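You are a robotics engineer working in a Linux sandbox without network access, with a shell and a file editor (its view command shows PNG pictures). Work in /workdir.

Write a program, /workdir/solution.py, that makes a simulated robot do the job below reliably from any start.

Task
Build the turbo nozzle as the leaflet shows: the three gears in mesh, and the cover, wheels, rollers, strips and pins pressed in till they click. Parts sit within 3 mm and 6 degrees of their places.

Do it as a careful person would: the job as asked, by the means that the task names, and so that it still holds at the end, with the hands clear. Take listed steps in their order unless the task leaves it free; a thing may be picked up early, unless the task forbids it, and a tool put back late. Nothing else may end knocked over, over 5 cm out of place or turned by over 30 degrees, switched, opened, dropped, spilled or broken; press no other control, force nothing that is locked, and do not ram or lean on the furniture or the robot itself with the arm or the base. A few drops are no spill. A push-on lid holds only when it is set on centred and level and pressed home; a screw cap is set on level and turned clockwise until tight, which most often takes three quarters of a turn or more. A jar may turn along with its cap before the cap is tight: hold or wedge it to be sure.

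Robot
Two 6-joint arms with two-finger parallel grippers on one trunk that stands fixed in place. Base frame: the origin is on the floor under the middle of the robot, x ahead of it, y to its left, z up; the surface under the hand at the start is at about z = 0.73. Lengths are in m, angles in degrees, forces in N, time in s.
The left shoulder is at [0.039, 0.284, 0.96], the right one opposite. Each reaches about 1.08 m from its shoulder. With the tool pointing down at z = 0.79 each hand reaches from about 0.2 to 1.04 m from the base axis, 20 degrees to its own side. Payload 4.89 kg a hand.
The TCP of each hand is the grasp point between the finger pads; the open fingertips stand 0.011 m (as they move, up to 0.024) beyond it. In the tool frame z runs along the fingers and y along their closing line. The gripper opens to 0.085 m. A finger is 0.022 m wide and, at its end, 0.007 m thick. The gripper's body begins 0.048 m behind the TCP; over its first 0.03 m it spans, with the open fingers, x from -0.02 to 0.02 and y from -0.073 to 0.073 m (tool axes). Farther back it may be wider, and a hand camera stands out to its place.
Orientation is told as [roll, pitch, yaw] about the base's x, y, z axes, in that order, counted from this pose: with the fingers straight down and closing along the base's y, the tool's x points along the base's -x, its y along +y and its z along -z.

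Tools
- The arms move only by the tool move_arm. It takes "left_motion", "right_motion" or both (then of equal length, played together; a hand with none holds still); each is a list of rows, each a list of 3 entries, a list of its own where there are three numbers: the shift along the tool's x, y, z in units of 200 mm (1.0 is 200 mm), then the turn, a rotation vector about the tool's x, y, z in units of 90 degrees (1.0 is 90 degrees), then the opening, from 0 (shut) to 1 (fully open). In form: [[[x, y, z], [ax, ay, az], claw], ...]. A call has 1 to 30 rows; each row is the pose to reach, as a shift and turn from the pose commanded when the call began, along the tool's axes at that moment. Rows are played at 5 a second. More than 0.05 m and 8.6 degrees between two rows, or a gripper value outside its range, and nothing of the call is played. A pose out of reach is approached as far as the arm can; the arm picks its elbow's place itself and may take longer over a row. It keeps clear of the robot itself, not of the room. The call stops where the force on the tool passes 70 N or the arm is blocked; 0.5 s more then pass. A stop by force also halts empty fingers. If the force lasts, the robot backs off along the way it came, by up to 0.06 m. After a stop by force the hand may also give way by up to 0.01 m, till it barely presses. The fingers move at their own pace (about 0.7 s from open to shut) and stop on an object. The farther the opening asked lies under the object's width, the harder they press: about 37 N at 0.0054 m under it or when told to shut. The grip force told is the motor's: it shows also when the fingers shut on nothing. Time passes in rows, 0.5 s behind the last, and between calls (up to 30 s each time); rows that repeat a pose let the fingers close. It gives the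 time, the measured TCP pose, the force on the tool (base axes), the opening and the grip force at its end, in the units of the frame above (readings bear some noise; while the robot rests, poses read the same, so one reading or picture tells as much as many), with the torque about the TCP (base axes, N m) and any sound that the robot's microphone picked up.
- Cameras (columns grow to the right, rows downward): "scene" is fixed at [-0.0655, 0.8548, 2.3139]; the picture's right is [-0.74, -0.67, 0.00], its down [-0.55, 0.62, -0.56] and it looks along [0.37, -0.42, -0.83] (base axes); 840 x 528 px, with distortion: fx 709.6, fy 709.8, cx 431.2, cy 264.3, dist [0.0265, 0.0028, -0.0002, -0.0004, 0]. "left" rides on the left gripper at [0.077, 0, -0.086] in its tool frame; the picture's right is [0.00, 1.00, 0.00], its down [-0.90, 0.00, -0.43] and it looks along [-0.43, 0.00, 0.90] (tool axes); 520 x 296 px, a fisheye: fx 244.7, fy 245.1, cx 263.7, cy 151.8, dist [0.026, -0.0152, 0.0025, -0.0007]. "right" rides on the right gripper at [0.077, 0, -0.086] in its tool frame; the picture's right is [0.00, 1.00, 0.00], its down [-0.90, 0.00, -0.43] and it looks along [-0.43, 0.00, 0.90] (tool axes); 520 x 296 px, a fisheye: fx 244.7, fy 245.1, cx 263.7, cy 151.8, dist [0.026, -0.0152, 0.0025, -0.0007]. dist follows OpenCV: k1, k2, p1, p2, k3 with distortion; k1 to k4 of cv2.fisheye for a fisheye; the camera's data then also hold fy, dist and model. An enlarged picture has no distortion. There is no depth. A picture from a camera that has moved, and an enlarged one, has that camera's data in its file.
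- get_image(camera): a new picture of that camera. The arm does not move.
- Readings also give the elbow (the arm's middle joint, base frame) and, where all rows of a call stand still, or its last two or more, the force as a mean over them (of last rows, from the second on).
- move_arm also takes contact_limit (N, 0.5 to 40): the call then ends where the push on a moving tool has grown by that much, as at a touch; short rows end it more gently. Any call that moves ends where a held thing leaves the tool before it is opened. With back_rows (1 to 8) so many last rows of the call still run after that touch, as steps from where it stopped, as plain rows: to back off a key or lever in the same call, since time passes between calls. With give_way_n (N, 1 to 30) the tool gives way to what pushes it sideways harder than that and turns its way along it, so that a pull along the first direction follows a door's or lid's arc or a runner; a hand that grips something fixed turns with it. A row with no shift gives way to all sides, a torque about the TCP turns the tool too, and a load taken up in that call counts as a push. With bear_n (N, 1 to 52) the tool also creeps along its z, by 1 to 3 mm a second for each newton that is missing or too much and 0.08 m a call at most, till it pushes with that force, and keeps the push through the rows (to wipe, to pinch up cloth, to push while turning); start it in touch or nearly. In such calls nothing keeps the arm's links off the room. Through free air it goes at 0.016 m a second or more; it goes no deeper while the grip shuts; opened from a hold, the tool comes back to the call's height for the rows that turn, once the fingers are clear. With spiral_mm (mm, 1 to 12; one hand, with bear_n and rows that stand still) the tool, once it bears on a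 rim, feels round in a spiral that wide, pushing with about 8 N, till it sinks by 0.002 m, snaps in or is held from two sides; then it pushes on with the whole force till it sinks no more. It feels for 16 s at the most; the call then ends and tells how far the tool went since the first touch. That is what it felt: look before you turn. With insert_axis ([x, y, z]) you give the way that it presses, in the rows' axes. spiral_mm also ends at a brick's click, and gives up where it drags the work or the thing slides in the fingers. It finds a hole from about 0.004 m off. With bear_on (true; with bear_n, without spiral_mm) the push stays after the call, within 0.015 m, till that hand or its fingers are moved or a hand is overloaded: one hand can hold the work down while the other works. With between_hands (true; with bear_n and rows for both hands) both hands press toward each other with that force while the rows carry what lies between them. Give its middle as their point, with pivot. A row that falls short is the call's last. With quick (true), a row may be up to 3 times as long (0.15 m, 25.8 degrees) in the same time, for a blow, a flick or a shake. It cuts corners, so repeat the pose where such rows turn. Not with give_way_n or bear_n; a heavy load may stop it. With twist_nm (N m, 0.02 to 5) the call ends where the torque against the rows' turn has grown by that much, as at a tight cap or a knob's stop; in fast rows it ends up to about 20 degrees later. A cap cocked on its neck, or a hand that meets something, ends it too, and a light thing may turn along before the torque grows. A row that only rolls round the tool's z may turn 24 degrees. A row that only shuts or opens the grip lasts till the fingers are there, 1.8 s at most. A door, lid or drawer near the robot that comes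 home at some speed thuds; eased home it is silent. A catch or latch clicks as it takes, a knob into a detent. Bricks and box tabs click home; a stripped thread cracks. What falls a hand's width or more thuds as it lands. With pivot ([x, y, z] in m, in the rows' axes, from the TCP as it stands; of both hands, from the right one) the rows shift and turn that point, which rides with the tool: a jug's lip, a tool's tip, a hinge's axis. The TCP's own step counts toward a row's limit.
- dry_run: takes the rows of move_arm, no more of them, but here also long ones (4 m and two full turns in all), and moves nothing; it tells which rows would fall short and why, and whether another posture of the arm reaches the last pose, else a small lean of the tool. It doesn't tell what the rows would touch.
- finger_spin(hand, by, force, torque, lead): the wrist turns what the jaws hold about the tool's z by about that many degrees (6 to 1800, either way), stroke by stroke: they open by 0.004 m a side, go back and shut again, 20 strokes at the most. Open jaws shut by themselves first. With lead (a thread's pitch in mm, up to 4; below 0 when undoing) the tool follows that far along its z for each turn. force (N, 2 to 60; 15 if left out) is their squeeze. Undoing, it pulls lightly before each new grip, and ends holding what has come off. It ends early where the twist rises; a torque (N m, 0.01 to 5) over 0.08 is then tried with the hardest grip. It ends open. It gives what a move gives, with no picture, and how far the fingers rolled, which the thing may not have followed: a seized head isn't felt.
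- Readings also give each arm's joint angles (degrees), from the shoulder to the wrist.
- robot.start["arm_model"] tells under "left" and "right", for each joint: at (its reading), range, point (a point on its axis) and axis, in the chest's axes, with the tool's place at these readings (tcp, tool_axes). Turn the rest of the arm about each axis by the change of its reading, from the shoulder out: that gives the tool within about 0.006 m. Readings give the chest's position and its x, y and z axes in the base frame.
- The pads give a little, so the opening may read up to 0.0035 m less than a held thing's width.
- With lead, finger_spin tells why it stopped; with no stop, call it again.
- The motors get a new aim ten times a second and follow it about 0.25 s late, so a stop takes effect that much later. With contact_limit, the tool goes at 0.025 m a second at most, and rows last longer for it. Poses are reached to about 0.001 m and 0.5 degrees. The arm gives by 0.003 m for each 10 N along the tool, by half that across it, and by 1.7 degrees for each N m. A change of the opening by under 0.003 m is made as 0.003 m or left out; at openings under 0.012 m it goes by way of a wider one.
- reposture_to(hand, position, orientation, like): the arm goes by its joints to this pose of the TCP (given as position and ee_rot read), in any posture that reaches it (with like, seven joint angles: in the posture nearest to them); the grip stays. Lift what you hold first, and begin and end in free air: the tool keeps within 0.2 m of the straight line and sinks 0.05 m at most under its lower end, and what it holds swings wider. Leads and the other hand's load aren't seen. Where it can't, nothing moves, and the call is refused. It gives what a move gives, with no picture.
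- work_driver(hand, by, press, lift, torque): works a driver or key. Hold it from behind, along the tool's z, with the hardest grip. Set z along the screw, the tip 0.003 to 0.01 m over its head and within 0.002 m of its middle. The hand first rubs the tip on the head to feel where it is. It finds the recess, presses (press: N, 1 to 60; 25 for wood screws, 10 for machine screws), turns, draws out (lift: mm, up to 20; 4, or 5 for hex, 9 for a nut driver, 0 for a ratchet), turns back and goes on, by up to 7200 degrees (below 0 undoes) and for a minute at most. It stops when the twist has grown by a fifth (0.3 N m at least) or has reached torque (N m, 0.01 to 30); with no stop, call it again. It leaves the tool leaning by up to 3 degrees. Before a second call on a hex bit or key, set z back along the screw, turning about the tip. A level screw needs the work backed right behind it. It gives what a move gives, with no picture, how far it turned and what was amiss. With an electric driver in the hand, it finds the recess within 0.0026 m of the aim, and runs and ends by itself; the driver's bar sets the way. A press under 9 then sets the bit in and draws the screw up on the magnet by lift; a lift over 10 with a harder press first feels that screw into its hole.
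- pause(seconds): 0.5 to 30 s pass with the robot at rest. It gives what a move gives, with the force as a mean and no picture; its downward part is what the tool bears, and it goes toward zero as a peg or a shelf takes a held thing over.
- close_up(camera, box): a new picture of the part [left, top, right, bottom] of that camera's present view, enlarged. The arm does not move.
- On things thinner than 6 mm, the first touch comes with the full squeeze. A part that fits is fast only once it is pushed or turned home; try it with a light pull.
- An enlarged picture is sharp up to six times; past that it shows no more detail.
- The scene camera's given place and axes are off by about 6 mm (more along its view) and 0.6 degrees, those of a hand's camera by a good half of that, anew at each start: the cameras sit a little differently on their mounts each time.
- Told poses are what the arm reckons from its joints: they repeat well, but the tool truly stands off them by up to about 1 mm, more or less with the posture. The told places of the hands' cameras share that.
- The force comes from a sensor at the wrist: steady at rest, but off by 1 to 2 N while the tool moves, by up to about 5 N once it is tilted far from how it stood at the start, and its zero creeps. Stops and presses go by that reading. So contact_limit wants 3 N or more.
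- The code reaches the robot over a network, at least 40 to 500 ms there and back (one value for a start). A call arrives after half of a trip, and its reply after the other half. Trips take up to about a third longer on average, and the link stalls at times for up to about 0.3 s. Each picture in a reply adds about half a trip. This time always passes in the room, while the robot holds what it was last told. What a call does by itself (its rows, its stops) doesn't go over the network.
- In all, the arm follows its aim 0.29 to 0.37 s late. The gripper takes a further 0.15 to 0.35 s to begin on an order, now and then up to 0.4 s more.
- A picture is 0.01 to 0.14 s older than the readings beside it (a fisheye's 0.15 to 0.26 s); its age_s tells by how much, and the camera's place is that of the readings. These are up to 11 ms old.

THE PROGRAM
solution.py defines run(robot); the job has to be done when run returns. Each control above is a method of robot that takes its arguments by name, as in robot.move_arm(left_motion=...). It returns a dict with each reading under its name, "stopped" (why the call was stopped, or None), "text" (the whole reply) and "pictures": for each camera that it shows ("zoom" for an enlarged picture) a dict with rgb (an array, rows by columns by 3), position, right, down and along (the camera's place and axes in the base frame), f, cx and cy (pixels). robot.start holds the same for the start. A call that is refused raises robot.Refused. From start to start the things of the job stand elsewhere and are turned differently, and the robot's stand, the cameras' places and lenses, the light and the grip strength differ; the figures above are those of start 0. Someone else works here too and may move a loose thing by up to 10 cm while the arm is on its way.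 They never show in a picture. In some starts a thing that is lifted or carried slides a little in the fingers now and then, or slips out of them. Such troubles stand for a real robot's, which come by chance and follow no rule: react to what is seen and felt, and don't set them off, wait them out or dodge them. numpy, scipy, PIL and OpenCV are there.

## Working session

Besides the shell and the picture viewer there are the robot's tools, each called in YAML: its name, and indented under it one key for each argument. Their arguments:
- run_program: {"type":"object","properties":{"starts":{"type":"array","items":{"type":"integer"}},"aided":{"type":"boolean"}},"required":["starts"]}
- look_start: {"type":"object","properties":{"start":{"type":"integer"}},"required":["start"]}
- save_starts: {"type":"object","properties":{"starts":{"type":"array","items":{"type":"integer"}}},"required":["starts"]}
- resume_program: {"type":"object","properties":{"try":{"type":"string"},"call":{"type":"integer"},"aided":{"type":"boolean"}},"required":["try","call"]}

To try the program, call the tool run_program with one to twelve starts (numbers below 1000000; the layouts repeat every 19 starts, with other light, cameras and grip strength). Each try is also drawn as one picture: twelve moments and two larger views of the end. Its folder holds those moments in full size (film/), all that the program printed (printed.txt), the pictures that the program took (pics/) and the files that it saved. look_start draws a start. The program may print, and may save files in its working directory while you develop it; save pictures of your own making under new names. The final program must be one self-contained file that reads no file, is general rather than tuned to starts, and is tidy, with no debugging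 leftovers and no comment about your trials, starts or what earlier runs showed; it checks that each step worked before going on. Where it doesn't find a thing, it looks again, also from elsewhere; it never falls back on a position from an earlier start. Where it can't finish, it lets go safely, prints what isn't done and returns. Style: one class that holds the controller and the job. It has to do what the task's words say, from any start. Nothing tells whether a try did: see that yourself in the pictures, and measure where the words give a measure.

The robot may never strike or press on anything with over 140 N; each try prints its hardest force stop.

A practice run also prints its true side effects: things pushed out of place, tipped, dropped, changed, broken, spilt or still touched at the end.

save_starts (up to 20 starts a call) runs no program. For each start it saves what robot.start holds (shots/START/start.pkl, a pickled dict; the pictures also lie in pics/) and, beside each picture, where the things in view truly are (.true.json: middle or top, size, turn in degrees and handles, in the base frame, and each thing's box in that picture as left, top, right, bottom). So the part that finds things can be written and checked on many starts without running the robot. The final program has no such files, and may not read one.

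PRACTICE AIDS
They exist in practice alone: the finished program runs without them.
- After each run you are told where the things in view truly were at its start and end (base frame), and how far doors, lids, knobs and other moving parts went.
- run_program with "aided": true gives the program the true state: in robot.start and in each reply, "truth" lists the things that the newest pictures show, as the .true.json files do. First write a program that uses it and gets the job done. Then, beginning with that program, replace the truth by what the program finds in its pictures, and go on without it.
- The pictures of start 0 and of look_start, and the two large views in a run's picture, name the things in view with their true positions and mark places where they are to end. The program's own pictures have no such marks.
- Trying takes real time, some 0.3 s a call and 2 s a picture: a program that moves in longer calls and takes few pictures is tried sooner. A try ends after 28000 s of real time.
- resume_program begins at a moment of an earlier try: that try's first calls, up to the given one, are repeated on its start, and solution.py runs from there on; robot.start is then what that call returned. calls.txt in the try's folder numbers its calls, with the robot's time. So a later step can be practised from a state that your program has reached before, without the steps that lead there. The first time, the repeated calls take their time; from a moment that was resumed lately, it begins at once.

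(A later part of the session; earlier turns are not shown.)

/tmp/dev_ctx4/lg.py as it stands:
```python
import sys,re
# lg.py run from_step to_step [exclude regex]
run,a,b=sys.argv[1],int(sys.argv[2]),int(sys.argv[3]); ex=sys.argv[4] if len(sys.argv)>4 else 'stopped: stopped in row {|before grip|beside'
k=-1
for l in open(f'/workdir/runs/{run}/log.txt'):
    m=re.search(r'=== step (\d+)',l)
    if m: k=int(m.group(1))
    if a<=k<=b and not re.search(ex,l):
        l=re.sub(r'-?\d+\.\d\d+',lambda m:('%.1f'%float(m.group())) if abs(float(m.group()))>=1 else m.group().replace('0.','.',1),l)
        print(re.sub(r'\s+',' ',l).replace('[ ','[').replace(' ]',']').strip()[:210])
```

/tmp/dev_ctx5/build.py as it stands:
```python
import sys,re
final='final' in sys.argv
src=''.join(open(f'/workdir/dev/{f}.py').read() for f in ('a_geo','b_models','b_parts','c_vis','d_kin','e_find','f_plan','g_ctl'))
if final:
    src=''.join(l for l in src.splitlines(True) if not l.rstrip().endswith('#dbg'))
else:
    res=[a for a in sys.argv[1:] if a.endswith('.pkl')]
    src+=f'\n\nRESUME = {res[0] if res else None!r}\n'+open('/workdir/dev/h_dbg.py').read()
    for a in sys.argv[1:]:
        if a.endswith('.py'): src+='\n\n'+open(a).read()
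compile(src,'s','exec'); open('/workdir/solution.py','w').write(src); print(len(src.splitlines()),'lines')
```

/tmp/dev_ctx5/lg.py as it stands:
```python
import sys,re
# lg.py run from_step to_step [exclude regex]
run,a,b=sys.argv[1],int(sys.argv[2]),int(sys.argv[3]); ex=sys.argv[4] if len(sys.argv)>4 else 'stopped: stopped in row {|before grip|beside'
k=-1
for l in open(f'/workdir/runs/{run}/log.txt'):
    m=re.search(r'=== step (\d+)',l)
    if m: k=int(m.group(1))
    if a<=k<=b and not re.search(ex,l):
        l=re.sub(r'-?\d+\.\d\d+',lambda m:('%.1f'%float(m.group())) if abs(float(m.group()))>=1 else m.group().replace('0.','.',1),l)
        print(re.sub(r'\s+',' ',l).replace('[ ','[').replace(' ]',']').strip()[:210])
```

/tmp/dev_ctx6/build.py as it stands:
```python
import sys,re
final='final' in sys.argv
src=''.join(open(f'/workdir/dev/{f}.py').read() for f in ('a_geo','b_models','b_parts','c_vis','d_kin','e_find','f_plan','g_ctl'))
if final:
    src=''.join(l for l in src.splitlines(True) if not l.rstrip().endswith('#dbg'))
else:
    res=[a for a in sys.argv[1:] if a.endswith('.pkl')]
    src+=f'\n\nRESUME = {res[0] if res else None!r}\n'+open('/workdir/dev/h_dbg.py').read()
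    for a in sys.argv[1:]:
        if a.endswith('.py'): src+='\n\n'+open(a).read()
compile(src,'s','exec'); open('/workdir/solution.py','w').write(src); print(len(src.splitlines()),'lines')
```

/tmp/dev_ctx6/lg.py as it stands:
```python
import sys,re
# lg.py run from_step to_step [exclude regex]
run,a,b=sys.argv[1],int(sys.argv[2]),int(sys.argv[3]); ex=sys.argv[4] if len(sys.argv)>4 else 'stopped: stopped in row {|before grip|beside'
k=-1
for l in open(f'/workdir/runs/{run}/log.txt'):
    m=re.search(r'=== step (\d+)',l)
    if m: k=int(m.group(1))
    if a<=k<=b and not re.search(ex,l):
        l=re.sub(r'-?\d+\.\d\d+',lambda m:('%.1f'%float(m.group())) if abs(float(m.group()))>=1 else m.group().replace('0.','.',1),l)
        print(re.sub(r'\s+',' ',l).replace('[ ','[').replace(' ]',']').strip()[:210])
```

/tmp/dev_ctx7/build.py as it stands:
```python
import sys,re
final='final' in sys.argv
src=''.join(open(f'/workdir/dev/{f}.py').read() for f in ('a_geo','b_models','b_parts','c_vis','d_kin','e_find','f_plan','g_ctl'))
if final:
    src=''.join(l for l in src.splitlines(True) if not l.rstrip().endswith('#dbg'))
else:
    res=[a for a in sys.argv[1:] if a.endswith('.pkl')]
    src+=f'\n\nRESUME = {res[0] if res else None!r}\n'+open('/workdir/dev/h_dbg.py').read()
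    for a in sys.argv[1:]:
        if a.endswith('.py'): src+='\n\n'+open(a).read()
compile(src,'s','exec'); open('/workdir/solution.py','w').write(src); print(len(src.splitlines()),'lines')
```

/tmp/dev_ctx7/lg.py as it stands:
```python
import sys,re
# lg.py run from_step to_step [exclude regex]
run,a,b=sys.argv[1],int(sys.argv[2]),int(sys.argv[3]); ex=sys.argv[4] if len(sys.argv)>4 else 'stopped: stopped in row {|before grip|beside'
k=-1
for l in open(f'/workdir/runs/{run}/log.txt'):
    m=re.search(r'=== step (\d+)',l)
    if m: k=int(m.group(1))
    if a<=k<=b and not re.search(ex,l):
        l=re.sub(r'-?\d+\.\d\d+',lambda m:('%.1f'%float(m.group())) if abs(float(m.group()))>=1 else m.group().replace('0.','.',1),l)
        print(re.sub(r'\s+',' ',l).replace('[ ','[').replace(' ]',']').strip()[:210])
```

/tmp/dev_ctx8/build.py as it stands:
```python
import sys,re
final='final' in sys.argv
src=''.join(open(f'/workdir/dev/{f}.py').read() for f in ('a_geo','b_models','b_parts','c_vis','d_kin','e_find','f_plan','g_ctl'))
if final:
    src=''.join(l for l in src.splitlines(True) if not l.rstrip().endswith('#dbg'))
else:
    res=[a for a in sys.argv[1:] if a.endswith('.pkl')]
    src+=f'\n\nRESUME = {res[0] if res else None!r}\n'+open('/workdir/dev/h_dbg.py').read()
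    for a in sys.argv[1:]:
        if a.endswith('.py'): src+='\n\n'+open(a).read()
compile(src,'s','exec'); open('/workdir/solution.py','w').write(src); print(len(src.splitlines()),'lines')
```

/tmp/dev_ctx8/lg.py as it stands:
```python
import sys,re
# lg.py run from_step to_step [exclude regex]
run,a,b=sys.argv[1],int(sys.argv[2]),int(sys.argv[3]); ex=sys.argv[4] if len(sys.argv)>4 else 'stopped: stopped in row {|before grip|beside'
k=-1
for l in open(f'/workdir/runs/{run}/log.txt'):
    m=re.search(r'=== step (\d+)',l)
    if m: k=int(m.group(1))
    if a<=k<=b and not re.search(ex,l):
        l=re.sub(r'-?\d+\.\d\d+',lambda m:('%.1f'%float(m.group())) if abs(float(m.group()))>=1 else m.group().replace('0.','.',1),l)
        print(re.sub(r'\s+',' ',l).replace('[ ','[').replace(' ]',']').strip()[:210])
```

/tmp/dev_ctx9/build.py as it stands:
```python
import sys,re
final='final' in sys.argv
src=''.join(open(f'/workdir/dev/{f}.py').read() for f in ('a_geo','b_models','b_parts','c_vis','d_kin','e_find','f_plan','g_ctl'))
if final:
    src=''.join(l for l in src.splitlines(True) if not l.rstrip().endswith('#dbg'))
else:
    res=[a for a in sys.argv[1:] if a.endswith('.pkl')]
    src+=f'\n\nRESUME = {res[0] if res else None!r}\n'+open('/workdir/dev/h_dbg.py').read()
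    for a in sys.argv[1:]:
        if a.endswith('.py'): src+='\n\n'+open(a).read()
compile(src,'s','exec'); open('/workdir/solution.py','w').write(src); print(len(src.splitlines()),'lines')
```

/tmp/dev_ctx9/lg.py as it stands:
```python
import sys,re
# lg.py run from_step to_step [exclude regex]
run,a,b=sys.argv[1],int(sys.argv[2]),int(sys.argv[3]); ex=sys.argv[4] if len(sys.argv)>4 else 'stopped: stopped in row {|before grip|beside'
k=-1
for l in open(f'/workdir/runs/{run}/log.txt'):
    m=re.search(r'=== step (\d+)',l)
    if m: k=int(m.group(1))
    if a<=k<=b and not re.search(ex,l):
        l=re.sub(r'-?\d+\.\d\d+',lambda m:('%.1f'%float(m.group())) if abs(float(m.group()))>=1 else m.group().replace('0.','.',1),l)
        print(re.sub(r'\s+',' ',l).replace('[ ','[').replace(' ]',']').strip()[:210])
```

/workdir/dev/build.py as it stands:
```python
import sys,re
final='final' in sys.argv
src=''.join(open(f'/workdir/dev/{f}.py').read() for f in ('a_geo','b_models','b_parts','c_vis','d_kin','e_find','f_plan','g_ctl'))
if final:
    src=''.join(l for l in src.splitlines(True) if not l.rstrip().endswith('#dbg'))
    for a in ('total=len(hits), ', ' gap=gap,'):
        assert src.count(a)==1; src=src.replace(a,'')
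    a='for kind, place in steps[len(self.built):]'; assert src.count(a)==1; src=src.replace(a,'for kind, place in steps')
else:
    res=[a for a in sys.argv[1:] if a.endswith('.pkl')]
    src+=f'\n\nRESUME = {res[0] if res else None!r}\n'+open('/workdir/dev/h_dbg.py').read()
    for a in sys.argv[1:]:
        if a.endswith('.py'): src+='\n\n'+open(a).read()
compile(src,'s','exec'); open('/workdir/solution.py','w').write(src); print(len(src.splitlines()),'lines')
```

run_program:
  starts: [2026,2027,2028,2029,2030,2031,2032,2045,2046,2047,2048,2049]

```text
start 2026: the program ran to its end; ended at 1115 s after 476 calls; force stops 0; side effects: none; picture: runs/034_start2026/film.png
truly, at the start (base frame, m): white bearing block middle [0.42, 0.313, 0.743], turned -93.0 degrees; white bearing block middle [0.558, 0.299, 0.759], turned -143.0 degrees; brush roll middle [0.901, 0.443, 0.746], turned -59.0 degrees; idler gear middle [0.648, 0.406, 0.755], turned -76.0 degrees; yellow turbine middle [0.723, 0.082, 0.762], turned 106.0 degrees; nozzle sole middle [0.72, -0.195, 0.755], turned -90.0 degrees; large rear wheel middle [0.656, -0.19, 0.753], turned -160.0 degrees; small blue roller middle [0.57, -0.16, 0.754], turned -90.0 degrees; bristle strip middle [0.452, -0.105, 0.744], turned -115.0 degrees; red lock pin middle [0.61, -0.403, 0.739], turned -163.0 degrees; large rear wheel middle [0.475, -0.181, 0.753], turned -160.0 degrees; small blue roller middle [0.666, -0.377, 0.739], turned -174.0 degrees; bristle strip middle [0.482, -0.295, 0.748], turned -25.0 degrees; red lock pin middle [0.54, -0.122, 0.751], turned -41.0 degrees; clear turbine cover middle [0.525, 0.415, 0.758], turned -174.0 degrees; nozzle leaflet middle [0.88, 0.04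, 0.863], turned -90.0 degrees
truly, at the end (base frame, m): white bearing block middle [0.542, 0.138, 0.763], turned 90.0 degrees; white bearing block middle [0.542, -0.057, 0.763], turned -90.0 degrees; brush roll middle [0.542, 0.041, 0.768], turned -90.0 degrees; idler gear middle [0.573, 0.007, 0.768], turned -90.0 degrees; yellow turbine middle [0.594, 0.033, 0.768], turned -90.0 degrees; nozzle sole middle [0.543, 0.04, 0.773], turned -90.0 degrees; large rear wheel middle [0.613, -0.047, 0.77], turned 90.0 degrees; small blue roller middle [0.503, 0.121, 0.779], turned -90.0 degrees; bristle strip middle [0.578, 0.133, 0.771], turned -90.0 degrees; red lock pin middle [0.543, -0.081, 0.767], turned 116.0 degrees; large rear wheel middle [0.612, 0.129, 0.77], turned 90.0 degrees; small blue roller middle [0.504, -0.039, 0.779], turned -90.0 degrees; bristle strip middle [0.579, -0.051, 0.771], turned -90.0 degrees; red lock pin middle [0.542, 0.163, 0.767], turned 101.0 degrees; clear turbine cover middle [0.597, 0.041, 0.777], turned -90.0 degrees
The turbo nozzle is built.

start 2027: the program ran to its end; ended at 960 s after 437 calls; force stops 0; side effects: none; picture: runs/034_start2027/film.png
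truly, at the start (base frame, m): white bearing block middle [0.516, 0.399, 0.759], turned 82.0 degrees; white bearing block middle [0.536, 0.466, 0.759], turned 60.0 degrees; brush roll middle [0.77, 0.36, 0.761], turned -90.0 degrees; idler gear middle [0.721, 0.362, 0.755], turned 32.0 degrees; yellow turbine middle [0.69, 0.297, 0.764], turned -90.0 degrees; nozzle sole middle [0.77, -0.145, 0.755], turned -90.0 degrees; large rear wheel middle [0.69, -0.11, 0.763], turned -90.0 degrees; small blue roller middle [0.791, 0.053, 0.751], turned 151.0 degrees; bristle strip middle [0.741, -0.311, 0.748], turned -10.0 degrees; red lock pin middle [0.658, -0.188, 0.751], turned 134.0 degrees; large rear wheel middle [0.654, -0.299, 0.753], turned -16.0 degrees; small blue roller middle [0.62, -0.18, 0.754], turned -90.0 degrees; bristle strip middle [0.481, -0.206, 0.741], turned -49.0 degrees; red lock pin middle [0.598, -0.085, 0.751], turned 98.0 degrees; clear turbine cover middle [0.612, 0.472, 0.757], turned 91.0 degrees; nozzle housing middle [0.639, 0.09, 0.763], turned -90.0 degrees
truly, at the end (base frame, m): white bearing block middle [0.592, 0.187, 0.763], turned 90.0 degrees; white bearing block middle [0.592, -0.007, 0.763], turned 90.0 degrees; brush roll middle [0.593, 0.09, 0.768], turned -90.0 degrees; idler gear middle [0.623, 0.057, 0.768], turned 90.0 degrees; yellow turbine middle [0.644, 0.083, 0.768], turned -90.0 degrees; nozzle sole middle [0.592, 0.09, 0.773], turned -90.0 degrees; large rear wheel middle [0.663, 0.002, 0.77], turned -90.0 degrees; small blue roller middle [0.554, 0.17, 0.779], turned -90.0 degrees; bristle strip middle [0.629, 0.182, 0.771], turned 90.0 degrees; red lock pin middle [0.593, 0.212, 0.767], turned 98.0 degrees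; large rear wheel middle [0.663, 0.178, 0.77], turned 90.0 degrees; small blue roller middle [0.554, 0.01, 0.779], turned -90.0 degrees; bristle strip middle [0.629, -0.002, 0.771], turned -90.0 degrees; red lock pin middle [0.593, -0.032, 0.767], turned -79.0 degrees; clear turbine cover middle [0.648, 0.09, 0.777], turned -90.0 degrees
The turbo nozzle is built.

start 2028: the program ran to its end; ended at 998 s after 424 calls; force stops 0; side effects: none; picture: runs/034_start2028/film.png
truly, at the start (base frame, m): white bearing block middle [0.555, 0.237, 0.759], turned 88.0 degrees; white bearing block middle [0.529, 0.38, 0.759], turned -2.0 degrees; brush roll middle [0.77, 0.26, 0.761], turned -90.0 degrees; idler gear middle [0.729, 0.405, 0.743], turned 55.0 degrees; yellow turbine middle [0.658, 0.199, 0.762], turned 28.0 degrees; nozzle sole middle [0.77, -0.245, 0.755], turned -90.0 degrees; large rear wheel middle [0.715, -0.239, 0.753], turned -163.0 degrees; small blue roller middle [0.655, -0.181, 0.751], turned 94.0 degrees; bristle strip middle [0.513, -0.247, 0.748], turned 138.0 degrees; red lock pin middle [0.479, -0.216, 0.739], turned 86.0 degrees; large rear wheel middle [0.667, -0.303, 0.753], turned -163.0 degrees; small blue roller middle [0.62, -0.28, 0.754], turned -90.0 degrees; bristle strip middle [0.596, -0.438, 0.741], turned -150.0 degrees; red lock pin middle [0.671, -0.39, 0.751], turned -73.0 degrees; clear turbine cover middle [0.505, 0.295, 0.755], turned 13.0 degrees; nozzle housing middle [0.639, -0.01, 0.763], turned -90.0 degrees
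truly, at the end (base frame, m): white bearing block middle [0.592, -0.107, 0.763], turned 90.0 degrees; white bearing block middle [0.592, 0.088, 0.763], turned -90.0 degrees; brush roll middle [0.592, -0.009, 0.768], turned -90.0 degrees; idler gear middle [0.623, -0.043, 0.768], turned 90.0 degrees; yellow turbine middle [0.645, -0.017, 0.768], turned -90.0 degrees; nozzle sole middle [0.592, -0.01, 0.773], turned -90.0 degrees; large rear wheel middle [0.662, -0.097, 0.77], turned -90.0 degrees; small blue roller middle [0.553, 0.071, 0.779], turned -90.0 degrees; bristle strip middle [0.628, -0.101, 0.771], turned 90.0 degrees; red lock pin middle [0.592, 0.113, 0.768], turned -172.0 degrees; large rear wheel middle [0.662, 0.079, 0.77], turned 90.0 degrees; small blue roller middle [0.553, -0.089, 0.779], turned -90.0 degrees; bristle strip middle [0.628, 0.083, 0.771], turned 90.0 degrees; red lock pin middle [0.592, -0.131, 0.767], turned -100.0 degrees; clear turbine cover middle [0.647, -0.009, 0.777], turned -90.0 degrees
The turbo nozzle is built.

start 2029: the program ran to its end; ended at 1110 s after 444 calls; force stops 0; side effects: none; picture: runs/034_start2029/film.png
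truly, at the start (base frame, m): white bearing block middle [0.584, 0.373, 0.736], turned 174.0 degrees; white bearing block middle [0.481, 0.136, 0.736], turned -77.0 degrees; brush roll middle [0.8, 0.273, 0.758], turned 68.0 degrees; idler gear middle [0.698, 0.277, 0.755], turned 127.0 degrees; yellow turbine middle [0.69, 0.148, 0.764], turned -90.0 degrees; nozzle sole middle [0.77, -0.295, 0.755], turned -90.0 degrees; large rear wheel middle [0.69, -0.26, 0.763], turned -90.0 degrees; small blue roller middle [0.634, -0.289, 0.751], turned -102.0 degrees; bristle strip middle [0.499, -0.219, 0.747], turned 90.0 degrees; red lock pin middle [0.729, -0.544, 0.739], turned -116.0 degrees; large rear wheel middle [0.661, -0.387, 0.753], turned -10.0 degrees; small blue roller middle [0.625, -0.452, 0.751], turned 153.0 degrees; bristle strip middle [0.512, -0.438, 0.747], turned 134.0 degrees; red lock pin middle [0.668, -0.453, 0.751], turned 166.0 degrees; clear turbine cover middle [0.535, 0.235, 0.758], turned -82.0 degrees; nozzle housing middle [0.639, -0.06, 0.763], turned -90.0 degrees
truly, at the end (base frame, m): white bearing block middle [0.593, -0.155, 0.763], turned -90.0 degrees; white bearing block middle [0.593, 0.039, 0.763], turned 90.0 degrees; brush roll middle [0.593, -0.058, 0.768], turned -90.0 degrees; idler gear middle [0.623, -0.092, 0.768], turned 89.0 degrees; yellow turbine middle [0.645, -0.065, 0.768], turned -90.0 degrees; nozzle sole middle [0.592, -0.058, 0.773], turned -90.0 degrees; large rear wheel middle [0.663, -0.146, 0.77], turned -90.0 degrees; small blue roller middle [0.554, 0.022, 0.779], turned -90.0 degrees; bristle strip middle [0.629, 0.034, 0.771], turned 90.0 degrees; red lock pin middle [0.593, -0.18, 0.767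], turned 68.0 degrees; large rear wheel middle [0.663, 0.03, 0.77], turned 90.0 degrees; small blue roller middle [0.554, -0.138, 0.779], turned -90.0 degrees; bristle strip middle [0.629, -0.15, 0.771], turned 90.0 degrees; red lock pin middle [0.593, 0.064, 0.767], turned 117.0 degrees; clear turbine cover middle [0.648, -0.058, 0.777], turned -90.0 degrees
The turbo nozzle is built.

start 2030: the program ran to its end; ended at 865 s after 421 calls; force stops 0; side effects: none; picture: runs/034_start2030/film.png
truly, at the start (base frame, m): white bearing block middle [0.503, 0.272, 0.759], turned -52.0 degrees; white bearing block middle [0.539, 0.357, 0.747], turned 3.0 degrees; brush roll middle [0.879, 0.203, 0.746], turned 23.0 degrees; idler gear middle [0.642, 0.337, 0.755], turned 7.0 degrees; yellow turbine middle [0.639, 0.148, 0.764], turned -90.0 degrees; nozzle sole middle [0.72, -0.295, 0.755], turned -90.0 degrees; large rear wheel middle [0.64, -0.26, 0.763], turned -90.0 degrees; small blue roller middle [0.57, -0.26, 0.754], turned -90.0 degrees; bristle strip middle [0.452, -0.243, 0.745], turned 132.0 degrees; red lock pin middle [0.571, -0.395, 0.759], turned -109.0 degrees; large rear wheel middle [0.624, -0.366, 0.753], turned -160.0 degrees; small blue roller middle [0.527, -0.312, 0.751], turned 52.0 degrees; bristle strip middle [0.455, -0.401, 0.745], turned -7.0 degrees; red lock pin middle [0.673, -0.48, 0.739], turned -136.0 degrees; clear turbine cover middle [0.504, 0.145, 0.758], turned -121.0 degrees; nozzle housing middle [0.589, -0.06, 0.763], turned -90.0 degrees
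truly, at the end (base frame, m): white bearing block middle [0.542, -0.157, 0.763], turned -90.0 degrees; white bearing block middle [0.542, 0.037, 0.763], turned -90.0 degrees; brush roll middle [0.542, -0.06, 0.768], turned -90.0 degrees; idler gear middle [0.573, -0.093, 0.768], turned 90.0 degrees; yellow turbine middle [0.595, -0.067, 0.768], turned -90.0 degrees; nozzle sole middle [0.542, -0.06, 0.773], turned -90.0 degrees; large rear wheel middle [0.612, -0.148, 0.77], turned -90.0 degrees; small blue roller middle [0.503, 0.02, 0.779], turned -90.0 degrees; bristle strip middle [0.578, 0.032, 0.771], turned 90.0 degrees; red lock pin middle [0.543, -0.182, 0.767], turned 176.0 degrees; large rear wheel middle [0.612, 0.028, 0.77], turned -90.0 degrees; small blue roller middle [0.503, -0.14, 0.779], turned 90.0 degrees; bristle strip middle [0.578, -0.152, 0.771], turned -90.0 degrees; red lock pin middle [0.542, 0.062, 0.767], turned 147.0 degrees; clear turbine cover middle [0.597, -0.06, 0.777], turned -90.0 degrees
The turbo nozzle is built.

start 2031: the program ran to its end; ended at 1007 s after 430 calls; force stops 0; side effects: none; picture: runs/034_start2031/film.png
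truly, at the start (base frame, m): white bearing block middle [0.74, 0.237, 0.759], turned 157.0 degrees; white bearing block middle [0.627, 0.273, 0.759], turned -133.0 degrees; brush roll middle [0.87, 0.21, 0.761], turned -90.0 degrees; idler gear middle [0.824, 0.289, 0.755], turned 17.0 degrees; yellow turbine middle [0.79, 0.148, 0.764], turned -90.0 degrees; nozzle sole middle [0.87, -0.295, 0.755], turned -90.0 degrees; large rear wheel middle [0.895, -0.126, 0.753], turned -30.0 degrees; small blue roller middle [0.744, -0.228, 0.751], turned 166.0 degrees; bristle strip middle [0.67, -0.25, 0.748], turned -133.0 degrees; red lock pin middle [0.744, -0.442, 0.751], turned 12.0 degrees; large rear wheel middle [0.768, -0.301, 0.753], turned -30.0 degrees; small blue roller middle [0.601, -0.265, 0.739], turned -85.0 degrees; bristle strip middle [0.586, -0.444, 0.742], turned 156.0 degrees; red lock pin middle [0.695, -0.326, 0.751], turned 24.0 degrees; clear turbine cover middle [0.667, 0.121, 0.758], turned 0.0 degrees; nozzle housing middle [0.739, -0.06, 0.763], turned -90.0 degrees
truly, at the end (base frame, m): white bearing block middle [0.692, 0.038, 0.763], turned 90.0 degrees; white bearing block middle [0.692, -0.156, 0.763], turned -90.0 degrees; brush roll middle [0.692, -0.059, 0.768], turned -90.0 degrees; idler gear middle [0.723, -0.094, 0.768], turned 90.0 degrees; yellow turbine middle [0.744, -0.067, 0.768], turned -90.0 degrees; nozzle sole middle [0.692, -0.059, 0.773], turned -90.0 degrees; large rear wheel middle [0.762, 0.029, 0.77], turned 90.0 degrees; small blue roller middle [0.653, 0.021, 0.779], turned 90.0 degrees; bristle strip middle [0.729, 0.033, 0.771], turned -90.0 degrees; red lock pin middle [0.692, -0.181, 0.767], turned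 -71.0 degrees; large rear wheel middle [0.762, -0.147, 0.77], turned 90.0 degrees; small blue roller middle [0.653, -0.139, 0.779], turned -90.0 degrees; bristle strip middle [0.728, -0.151, 0.771], turned 90.0 degrees; red lock pin middle [0.693, 0.063, 0.767], turned 135.0 degrees; clear turbine cover middle [0.747, -0.059, 0.777], turned -90.0 degrees
The turbo nozzle is built.

start 2032: the program ran to its end; ended at 1115 s after 430 calls; force stops 0; side effects: none; picture: runs/034_start2032/film.png
truly, at the start (base frame, m): white bearing block middle [0.654, 0.38, 0.736], turned 53.0 degrees; white bearing block middle [0.734, 0.217, 0.759], turned -87.0 degrees; brush roll middle [0.87, 0.21, 0.761], turned -90.0 degrees; idler gear middle [0.783, 0.334, 0.755], turned -66.0 degrees; yellow turbine middle [0.71, 0.146, 0.762], turned 103.0 degrees; nozzle sole middle [0.87, -0.295, 0.755], turned -90.0 degrees; large rear wheel middle [0.766, -0.237, 0.753], turned -174.0 degrees; small blue roller middle [0.72, -0.26, 0.754], turned -90.0 degrees; bristle strip middle [0.635, -0.262, 0.748], turned -125.0 degrees; red lock pin middle [0.698, -0.304, 0.751], turned 103.0 degrees; large rear wheel middle [0.76, -0.469, 0.744], turned -90.0 degrees; small blue roller middle [0.574, -0.195, 0.739], turned -30.0 degrees; bristle strip middle [0.516, -0.359, 0.736], turned -56.0 degrees; red lock pin middle [0.754, -0.424, 0.751], turned -128.0 degrees; clear turbine cover middle [0.592, 0.26, 0.753], turned -93.0 degrees; nozzle housing middle [0.739, -0.06, 0.763], turned -90.0 degrees
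truly, at the end (base frame, m): white bearing block middle [0.692, 0.037, 0.763], turned 90.0 degrees; white bearing block middle [0.692, -0.157, 0.763], turned -90.0 degrees; brush roll middle [0.692, -0.06, 0.768], turned -90.0 degrees; yellow turbine middle [0.745, -0.068, 0.768], turned -90.0 degrees; nozzle sole middle [0.692, -0.06, 0.773], turned -90.0 degrees; large rear wheel middle [0.762, 0.028, 0.77], turned -90.0 degrees; small blue roller middle [0.653, 0.02, 0.779], turned -90.0 degrees; bristle strip middle [0.729, -0.152, 0.771], turned -90.0 degrees; red lock pin middle [0.692, 0.062, 0.767], turned 100.0 degrees; large rear wheel middle [0.763, -0.148, 0.77], turned -90.0 degrees; small blue roller middle [0.654, -0.14, 0.779], turned 90.0 degrees; bristle strip middle [0.728, 0.032, 0.771], turned 90.0 degrees; red lock pin middle [0.693, -0.182, 0.767], turned -86.0 degrees; clear turbine cover middle [0.747, -0.06, 0.777], turned -90.0 degrees
The turbo nozzle is built.

start 2045: the program ran to its end; ended at 976 s after 455 calls; force stops 0; side effects: none; picture: runs/034_start2045/film.png
truly, at the start (base frame, m): white bearing block middle [0.42, 0.313, 0.743], turned -93.0 degrees; white bearing block middle [0.558, 0.299, 0.759], turned -143.0 degrees; brush roll middle [0.901, 0.444, 0.746], turned -59.0 degrees; idler gear middle [0.648, 0.407, 0.755], turned -76.0 degrees; yellow turbine middle [0.723, 0.083, 0.762], turned 106.0 degrees; nozzle sole middle [0.72, -0.195, 0.755], turned -90.0 degrees; large rear wheel middle [0.656, -0.19, 0.753], turned -160.0 degrees; small blue roller middle [0.57, -0.16, 0.754], turned -90.0 degrees; bristle strip middle [0.452, -0.105, 0.744], turned -115.0 degrees; red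 lock pin middle [0.61, -0.403, 0.739], turned -163.0 degrees; large rear wheel middle [0.475, -0.181, 0.753], turned -160.0 degrees; small blue roller middle [0.666, -0.377, 0.739], turned -174.0 degrees; bristle strip middle [0.482, -0.295, 0.748], turned -25.0 degrees; red lock pin middle [0.54, -0.122, 0.751], turned -41.0 degrees; clear turbine cover middle [0.525, 0.415, 0.758], turned -174.0 degrees; nozzle housing middle [0.589, 0.04, 0.763], turned -90.0 degrees
truly, at the end (base frame, m): white bearing block middle [0.541, 0.139, 0.763], turned 90.0 degrees; white bearing block middle [0.542, -0.056, 0.763], turned -90.0 degrees; brush roll middle [0.541, 0.041, 0.768], turned -90.0 degrees; idler gear middle [0.572, 0.007, 0.768], turned -90.0 degrees; yellow turbine middle [0.593, 0.034, 0.768], turned -90.0 degrees; nozzle sole middle [0.541, 0.041, 0.773], turned -90.0 degrees; large rear wheel middle [0.612, -0.046, 0.77], turned 91.0 degrees; small blue roller middle [0.503, -0.039, 0.779], turned -90.0 degrees; bristle strip middle [0.578, -0.05, 0.771], turned -90.0 degrees; red lock pin middle [0.542, -0.08, 0.767], turned 117.0 degrees; large rear wheel middle [0.611, 0.13, 0.77], turned 90.0 degrees; small blue roller middle [0.502, 0.121, 0.779], turned -90.0 degrees; bristle strip middle [0.577, 0.134, 0.771], turned -90.0 degrees; red lock pin middle [0.541, 0.163, 0.767], turned 102.0 degrees; clear turbine cover middle [0.596, 0.042, 0.777], turned -90.0 degrees
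The turbo nozzle is built.

start 2046: the program ran to its end; ended at 947 s after 454 calls; force stops 0; side effects: none; picture: runs/034_start2046/film.png
truly, at the start (base frame, m): white bearing block middle [0.516, 0.399, 0.759], turned 82.0 degrees; white bearing block middle [0.536, 0.466, 0.759], turned 60.0 degrees; brush roll middle [0.77, 0.36, 0.761], turned -90.0 degrees; idler gear middle [0.721, 0.362, 0.755], turned 32.0 degrees; yellow turbine middle [0.69, 0.297, 0.764], turned -90.0 degrees; nozzle sole middle [0.77, -0.145, 0.755], turned -90.0 degrees; large rear wheel middle [0.69, -0.11, 0.763], turned -90.0 degrees; small blue roller middle [0.791, 0.053, 0.751], turned 151.0 degrees; bristle strip middle [0.741, -0.311, 0.748], turned -10.0 degrees; red lock pin middle [0.658, -0.188, 0.751], turned 134.0 degrees; large rear wheel middle [0.654, -0.299, 0.753], turned -16.0 degrees; small blue roller middle [0.62, -0.18, 0.754], turned -90.0 degrees; bristle strip middle [0.481, -0.206, 0.741], turned -49.0 degrees; red lock pin middle [0.598, -0.085, 0.751], turned 98.0 degrees; clear turbine cover middle [0.612, 0.472, 0.757], turned 91.0 degrees; nozzle housing middle [0.639, 0.09, 0.763], turned -90.0 degrees
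truly, at the end (base frame, m): white bearing block middle [0.592, 0.188, 0.763], turned 90.0 degrees; white bearing block middle [0.592, -0.006, 0.763], turned 90.0 degrees; brush roll middle [0.592, 0.091, 0.768], turned -90.0 degrees; idler gear middle [0.623, 0.057, 0.768], turned 90.0 degrees; yellow turbine middle [0.644, 0.083, 0.768], turned -90.0 degrees; nozzle sole middle [0.593, 0.09, 0.773], turned -90.0 degrees; large rear wheel middle [0.662, 0.002, 0.77], turned -90.0 degrees; small blue roller middle [0.553, 0.17, 0.779], turned -90.0 degrees; bristle strip middle [0.628, 0.182, 0.771], turned 90.0 degrees; red lock pin middle [0.592, 0.212, 0.767], turned 108.0 degrees; large rear wheel middle [0.662, 0.178, 0.77], turned 90.0 degrees; small blue roller middle [0.553, 0.01, 0.779], turned -90.0 degrees; bristle strip middle [0.628, -0.002, 0.771], turned -90.0 degrees; red lock pin middle [0.592, -0.032, 0.767], turned -79.0 degrees; clear turbine cover middle [0.647, 0.09, 0.777], turned -90.0 degrees
The turbo nozzle is built.

start 2047: the program ran to its end; ended at 898 s after 422 calls; force stops 0; side effects: none; picture: runs/034_start2047/film.png
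truly, at the start (base frame, m): white bearing block middle [0.555, 0.237, 0.759], turned 88.0 degrees; white bearing block middle [0.529, 0.38, 0.759], turned -2.0 degrees; brush roll middle [0.77, 0.26, 0.761], turned -90.0 degrees; idler gear middle [0.729, 0.405, 0.743], turned 55.0 degrees; yellow turbine middle [0.658, 0.199, 0.762], turned 28.0 degrees; nozzle sole middle [0.77, -0.245, 0.755], turned -90.0 degrees; large rear wheel middle [0.715, -0.239, 0.753], turned -163.0 degrees; small blue roller middle [0.655, -0.181, 0.751], turned 94.0 degrees; bristle strip middle [0.513, -0.247, 0.748], turned 138.0 degrees; red lock pin middle [0.479, -0.216, 0.739], turned 86.0 degrees; large rear wheel middle [0.667, -0.303, 0.753], turned -163.0 degrees; small blue roller middle [0.62, -0.28, 0.754], turned -90.0 degrees; bristle strip middle [0.597, -0.438, 0.741], turned -150.0 degrees; red lock pin middle [0.671, -0.39, 0.751], turned -73.0 degrees; clear turbine cover middle [0.505, 0.295, 0.755], turned 13.0 degrees; nozzle housing middle [0.639, -0.01, 0.763], turned -90.0 degrees
truly, at the end (base frame, m): white bearing block middle [0.592, -0.106, 0.763], turned 90.0 degrees; white bearing block middle [0.591, 0.088, 0.763], turned -90.0 degrees; brush roll middle [0.592, -0.009, 0.768], turned -90.0 degrees; idler gear middle [0.623, -0.043, 0.768], turned 90.0 degrees; yellow turbine middle [0.644, -0.017, 0.768], turned -90.0 degrees; nozzle sole middle [0.592, -0.01, 0.773], turned -90.0 degrees; large rear wheel middle [0.662, -0.097, 0.77], turned -90.0 degrees; small blue roller middle [0.553, 0.071, 0.779], turned -90.0 degrees; bristle strip middle [0.628, 0.083, 0.771], turned 90.0 degrees; red lock pin middle [0.592, 0.113, 0.767], turned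 -176.0 degrees; large rear wheel middle [0.662, 0.079, 0.77], turned 90.0 degrees; small blue roller middle [0.553, -0.089, 0.779], turned -90.0 degrees; bristle strip middle [0.628, -0.101, 0.771], turned 90.0 degrees; red lock pin middle [0.592, -0.131, 0.767], turned -100.0 degrees; clear turbine cover middle [0.647, -0.009, 0.777], turned -90.0 degrees
The turbo nozzle is built.

start 2048: the program ran to its end; ended at 912 s after 393 calls; force stops 0; side effects: none; picture: runs/034_start2048/film.png
truly, at the start (base frame, m): white bearing block middle [0.584, 0.373, 0.736], turned 174.0 degrees; white bearing block middle [0.481, 0.136, 0.736], turned -77.0 degrees; brush roll middle [0.8, 0.273, 0.758], turned 68.0 degrees; idler gear middle [0.698, 0.277, 0.755], turned 127.0 degrees; yellow turbine middle [0.69, 0.148, 0.764], turned -90.0 degrees; nozzle sole middle [0.77, -0.295, 0.755], turned -90.0 degrees; large rear wheel middle [0.69, -0.26, 0.763], turned -90.0 degrees; small blue roller middle [0.634, -0.289, 0.751], turned -102.0 degrees; bristle strip middle [0.499, -0.219, 0.747], turned 90.0 degrees; red lock pin middle [0.729, -0.544, 0.739], turned -116.0 degrees; large rear wheel middle [0.661, -0.387, 0.753], turned -10.0 degrees; small blue roller middle [0.625, -0.452, 0.751], turned 153.0 degrees; bristle strip middle [0.512, -0.438, 0.747], turned 134.0 degrees; red lock pin middle [0.668, -0.453, 0.751], turned 166.0 degrees; clear turbine cover middle [0.535, 0.235, 0.758], turned -82.0 degrees; nozzle housing middle [0.639, -0.06, 0.763], turned -90.0 degrees
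truly, at the end (base frame, m): white bearing block middle [0.592, -0.156, 0.763], turned -90.0 degrees; white bearing block middle [0.592, 0.038, 0.763], turned 90.0 degrees; brush roll middle [0.592, -0.058, 0.768], turned -90.0 degrees; idler gear middle [0.623, -0.093, 0.768], turned 90.0 degrees; yellow turbine middle [0.644, -0.067, 0.768], turned -90.0 degrees; nozzle sole middle [0.592, -0.059, 0.773], turned -90.0 degrees; large rear wheel middle [0.662, -0.147, 0.77], turned -90.0 degrees; small blue roller middle [0.553, -0.139, 0.779], turned 90.0 degrees; bristle strip middle [0.628, 0.033, 0.771], turned 90.0 degrees; red lock pin middle [0.592, -0.181, 0.767], turned 94.0 degrees; large rear wheel middle [0.662, 0.029, 0.77], turned 90.0 degrees; small blue roller middle [0.553, 0.021, 0.779], turned -90.0 degrees; bristle strip middle [0.628, -0.151, 0.771], turned 90.0 degrees; red lock pin middle [0.592, 0.063, 0.767], turned 117.0 degrees; clear turbine cover middle [0.647, -0.059, 0.777], turned -90.0 degrees
The turbo nozzle is built.

start 2049: the program ran to its end; ended at 806 s after 389 calls; force stops 0; side effects: none; picture: runs/034_start2049/film.png
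truly, at the start (base frame, m): white bearing block middle [0.503, 0.272, 0.759], turned -52.0 degrees; white bearing block middle [0.539, 0.357, 0.747], turned 3.0 degrees; brush roll middle [0.879, 0.203, 0.746], turned 23.0 degrees; idler gear middle [0.642, 0.337, 0.755], turned 7.0 degrees; yellow turbine middle [0.639, 0.148, 0.764], turned -90.0 degrees; nozzle sole middle [0.72, -0.295, 0.755], turned -90.0 degrees; large rear wheel middle [0.64, -0.26, 0.763], turned -90.0 degrees; small blue roller middle [0.57, -0.26, 0.754], turned -90.0 degrees; bristle strip middle [0.452, -0.243, 0.745], turned 132.0 degrees; red lock pin middle [0.571, -0.395, 0.759], turned -109.0 degrees; large rear wheel middle [0.624, -0.366, 0.753], turned -160.0 degrees; small blue roller middle [0.527, -0.312, 0.751], turned 52.0 degrees; bristle strip middle [0.455, -0.401, 0.745], turned -7.0 degrees; red lock pin middle [0.673, -0.48, 0.739], turned -136.0 degrees; clear turbine cover middle [0.504, 0.145, 0.758], turned -121.0 degrees; nozzle housing middle [0.589, -0.06, 0.763], turned -90.0 degrees
truly, at the end (base frame, m): white bearing block middle [0.541, -0.156, 0.763], turned -90.0 degrees; white bearing block middle [0.541, 0.038, 0.763], turned -90.0 degrees; brush roll middle [0.541, -0.059, 0.768], turned -90.0 degrees; idler gear middle [0.572, -0.093, 0.768], turned 90.0 degrees; yellow turbine middle [0.594, -0.067, 0.768], turned -90.0 degrees; nozzle sole middle [0.542, -0.059, 0.773], turned -90.0 degrees; large rear wheel middle [0.611, -0.147, 0.77], turned -90.0 degrees; small blue roller middle [0.502, 0.021, 0.779], turned -90.0 degrees; bristle strip middle [0.577, -0.151, 0.771], turned 90.0 degrees; red lock pin middle [0.541, -0.181, 0.767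], turned 176.0 degrees; large rear wheel middle [0.611, 0.029, 0.77], turned 90.0 degrees; small blue roller middle [0.502, -0.139, 0.779], turned 90.0 degrees; bristle strip middle [0.577, 0.033, 0.771], turned -90.0 degrees; red lock pin middle [0.541, 0.063, 0.767], turned 149.0 degrees; clear turbine cover middle [0.596, -0.059, 0.777], turned -90.0 degrees
The turbo nozzle is built.
```

```bash
cd /workdir; python3 dev/st.py 034
```

```text
2026 2:F~CAF 4:Fhlh 5:F~2 8:vvF 9:v~Fl2 11:vDL.vDL.F 14:Fhl
2027 5:Flh 8:vvF 9:vvF
2028 9:vvF
2029 3:F~ 8:F~l^l^l^l^l^ls^~ls^AFl 9:v~~F 12:F~
2030 3:F~ 8:vm?.vF 9:vvF
2031 3:F~ 9:v~F
2032 3:F~
2045 3:F~ 5:F2 8:v~F 9:v~vDL.F
2046 4:F~DL.F 8:vv~F 9:vvF
2047 8:vvF
2048 3:F~ 14:FDL.F
2049 3:F~lh 8:vFl
```

```bash
cd /workdir; python3 dev/lg.py 034_start2029 8 8 'scan|stopped|lifted' | cut -c1-130 | head -62; ls runs/034_start2032/v | grep seated | sed -n '5p;6p'
```

```text
474 === step 8 bristle strip call 201 real 865 cpu 71
482 inspect bristle strip -> bristle strip [-93.2 -159.9 -2.7] [.02 0. 1.] 1.0 .58 .90 .11 pic 72
482 plan right final c2.7 w12 -1/ 1> 0/ 0 open 24 16 to [36. 92. 21.] tip [0. 0. 5.] pic 72
493 before grip [-1.2 .82 .35 .79 1.2 -.09] .73 184
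498 gripped 12.0 11.9 38.5 [-1.2 -.06 -.45] [.18 -.23 -.05 -.22 -.17 .01]
500 in hand [-.08 -.24 -.02 -.49 .06 -.01] .77 197 pic 74
507 slip? [-3.7 -.05 -5.5 .41 -22.6 -.09] .55 vs .48
507 in hand [-3.7 -.05 -5.5 .41 -22.6 -.09] .55 125 pic 75
507 housing here [-.86 1.2 .99 .06 -.01 -.02] .56 621
512 touch [-.01 .22 16.9 .01 -.19 .31] F [-0.3 0. 1.4] at w 6.5
514 leaned [.09 .22 16.8 .01 -.19 .31] F [-1.5 -1.3 8.] at [0. 21.] w 6.5
520 wiggled [.19 .42 16.8 .01 -.19 .31] F [-0.8 -1. 6.2] at [-3. 30.] w 6.5
522 eased [.19 .52 16.8 .01 -.19 .31] F [0.1 -0. 1.9] at [-12. 32.] w 6.5
524 in hand [.36 .16 -.71 .19 -.04 0.] .65 75 pic 76
524 housing here [-.79 1.3 .55 .03 -.02 -.07] .52 584
528 touch [-.25 -.48 16.6 .09 .01 -.24] F [0.1 -0.6 1.8] at [-7. 99.] w 6.5
530 leaned [-.15 -.48 16.6 .09 .01 -.14] F [-1. -1.9 8.2] at [-10. 35.] w 6.5
536 wiggled [.05 .02 16.4 -.01 0.1 -.18] F [-0.8 -0.7 6.] at [9. 27.] w 6.5
538 eased [.05 .12 16.6 -.11 0.1 -.18] F [-0.4 0.1 2.] at [45. 19.] w 6.5
540 in hand [.24 .02 -.33 0. -.16 0.2] .63 76 pic 77
540 housing here [-.78 1.2 .47 .02 -.02 -.09] .53 568
544 touch [.27 .01 16.4 .05 0.1 .04] F [-0.2 0. 2.3] at [11. 60.] w 6.5
546 leaned [.37 .01 16.3 .15 0.1 .04] F [-2.2 -1.6 9.6] at [10. 29.] w 6.5
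552 wiggled [.47 .51 16.3 .25 .01 -.03] F [0. -0.5 7.] at [-3. 20.] w 6.5
554 eased [.07 .31 16.3 .05 0.1 .04] F [-0. 0.1 3.7] at [0. 18.] w 6.5
556 in hand [-.34 .03 .68 0. -.06 0.2] .62 78 pic 78
556 housing here [-.95 1.7 .55 .03 -.02 -.08] .51 535
560 touch [.85 -.23 23.1 .11 0.1 .23] F [0.8 0.4 1.9] at [-66. 15.] w 6.5
562 leaned [.95 -.13 23.1 .21 0.1 .23] F [-0.5 -1.1 7.6] at [-19. 22.] w 6.5
567 wiggled [-.25 -.13 23.0 .01 -.18 -.26] F [-0.5 -0.9 5.7] at [-20. 32.] w 6.5
570 eased [-.15 -.03 23.0 .01 -.18 -.26] F [0.3 -0.6 2.6] at [-50. 35.] w 6.5
571 in hand [.45 .09 -1.1 .11 .02 .31] .63 75 pic 79
571 housing here [-.74 1.5 .61 .04 -.03 -.08] .55 582
576 touch [.83 -.11 16.0 -.02 -.06 .06] F [0. 0.3 2.1] at [38. 35.] w 6.5
578 leaned [1.2 .08 15.9 -.11 .22 .14] F [-1.1 -1.1 9.3] at [8. 36.] w 6.5
583 wiggled [.93 -.01 15.9 -.01 .13 .08] F [0.5 0. 6.3] at [9. 35.] w 6.5
585 eased [.83 -.01 15.9 -.01 .03 .02] F [0.6 0.6 2.9] at [35. 43.] w 6.5
587 in hand [.52 -.07 -1.1 0.2 -.18 -.24] .62 76 pic 80
587 housing here [-1.0 1.4 .41 .03 -.02 -.02] .55 554
592 touch [-0.1 -0.2 14.8 .28 .05 .29] F [0.1 1.3 1.6] at [-2. -87.] w 6.5
594 leaned [0.2 -0.1 14.7 .38 .14 .35] F [-0.8 -0.3 8.1] at [-13. 5.] w 6.5
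599 wiggled [0. 0.1 14.8 .18 -.14 .27] F [-0.3 0.7 5.5] at [3. -21.] w 6.5
615 felt [-3.8 -9.4 13.2 .56 -1.2 0.2] F [-0.6 0.4 8.4] at [45. 31.] w 6.5
617 eased [-4.6 -9.7 13.3 .46 -1.2 0.2] F [8.8 3.4 2.6] at [32. -6.] w 6.5
619 slip? [1.7 -.01 -.14 -.05 -0.8 .11] .60 vs .56
619 in hand [1.7 -.01 -.14 -.05 -0.8 .11] .60 72 pic 81
619 housing here [-2.8 0.9 0.6 .03 -.02 .29] .51 450
624 touch [-.52 .45 18.5 .27 -0. 0.1] F [0.7 0.5 -0.1] at w 6.5
626 leaned [-.22 .35 13.5 -.03 -.09 .24] F [-1.2 -0.7 6.9] at [-14. 21.] w 6.5
632 wiggled [-.12 .45 13.4 -.03 -.09 .14] F [-0.3 -0.9 6.2] at [-2. 42.] w 6.5
649 felt [2.6 .25 11.7 .27 .18 .82] F [-0.3 -0.7 8.6] at [-25. 42.] w 6.5
651 eased [3.2 -.75 11.9 -.23 .27 .58] F [-1.8 0.8 2.2] at [-14. -39.] w 6.5
655 LAY ASIDE [-140.1 -157.1 10.8]
662 in hand [.55 -.05 .79 -.03 -0.2 -.11] .72 72 pic 82
667 touch [-.24 .24 -3.4 -.22 -0.1 0.3] [-0.7 -0.4 0.5]
677 inspect bristle strip -> bristle strip [-139.0 -159.1 -2.9] [.02 0. 1.] .99 .59 .82 -.19 pic 84
677 plan right final c3.2 w12 15/ 1> 15/ 0 open 24 16 to [36. 92. 21.] tip [0. -1.3 5.2] pic 84
686 before grip [-1.3 .74 .36 .75 .94 -.05] .76 168
692 gripped 12.0 11.9 38.3 [-.28 0. .72] [.02 -.09 -0.2 -.03 .02 -.17]
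694 in hand [-.39 -.22 .68 .06 .44 .07] .79 140 pic 86
701 in hand [-0.2 .18 .07 .09 .16 -.11] .71 140 pic 87
701 housing here [-0.2 2.2 .53 .04 -.02 -.13] .48 565
047_seated.jpg
053_seated.jpg
```

```bash
cd /workdir; ls; ls runs | tail -30; python3 dev/build.py final; cmp solution.py dev/final_a.txt && echo same; wc -l solution.py
```

```text
dev
pics
runs
shots
solution.py
start0
032_start1014
032_start1015
032_start1016
032_start1017
032_start122
032_start138
033_start2014
033_start2015
033_start2016
033_start2017
033_start2018
033_start2019
033_start2020
033_start2021
033_start2022
033_start2023
033_start2024
033_start2025
034_start2026
034_start2027
034_start2028
034_start2029
034_start2030
034_start2031
034_start2032
034_start2045
034_start2046
034_start2047
034_start2048
034_start2049
1949 lines
same
1949 solution.py
```

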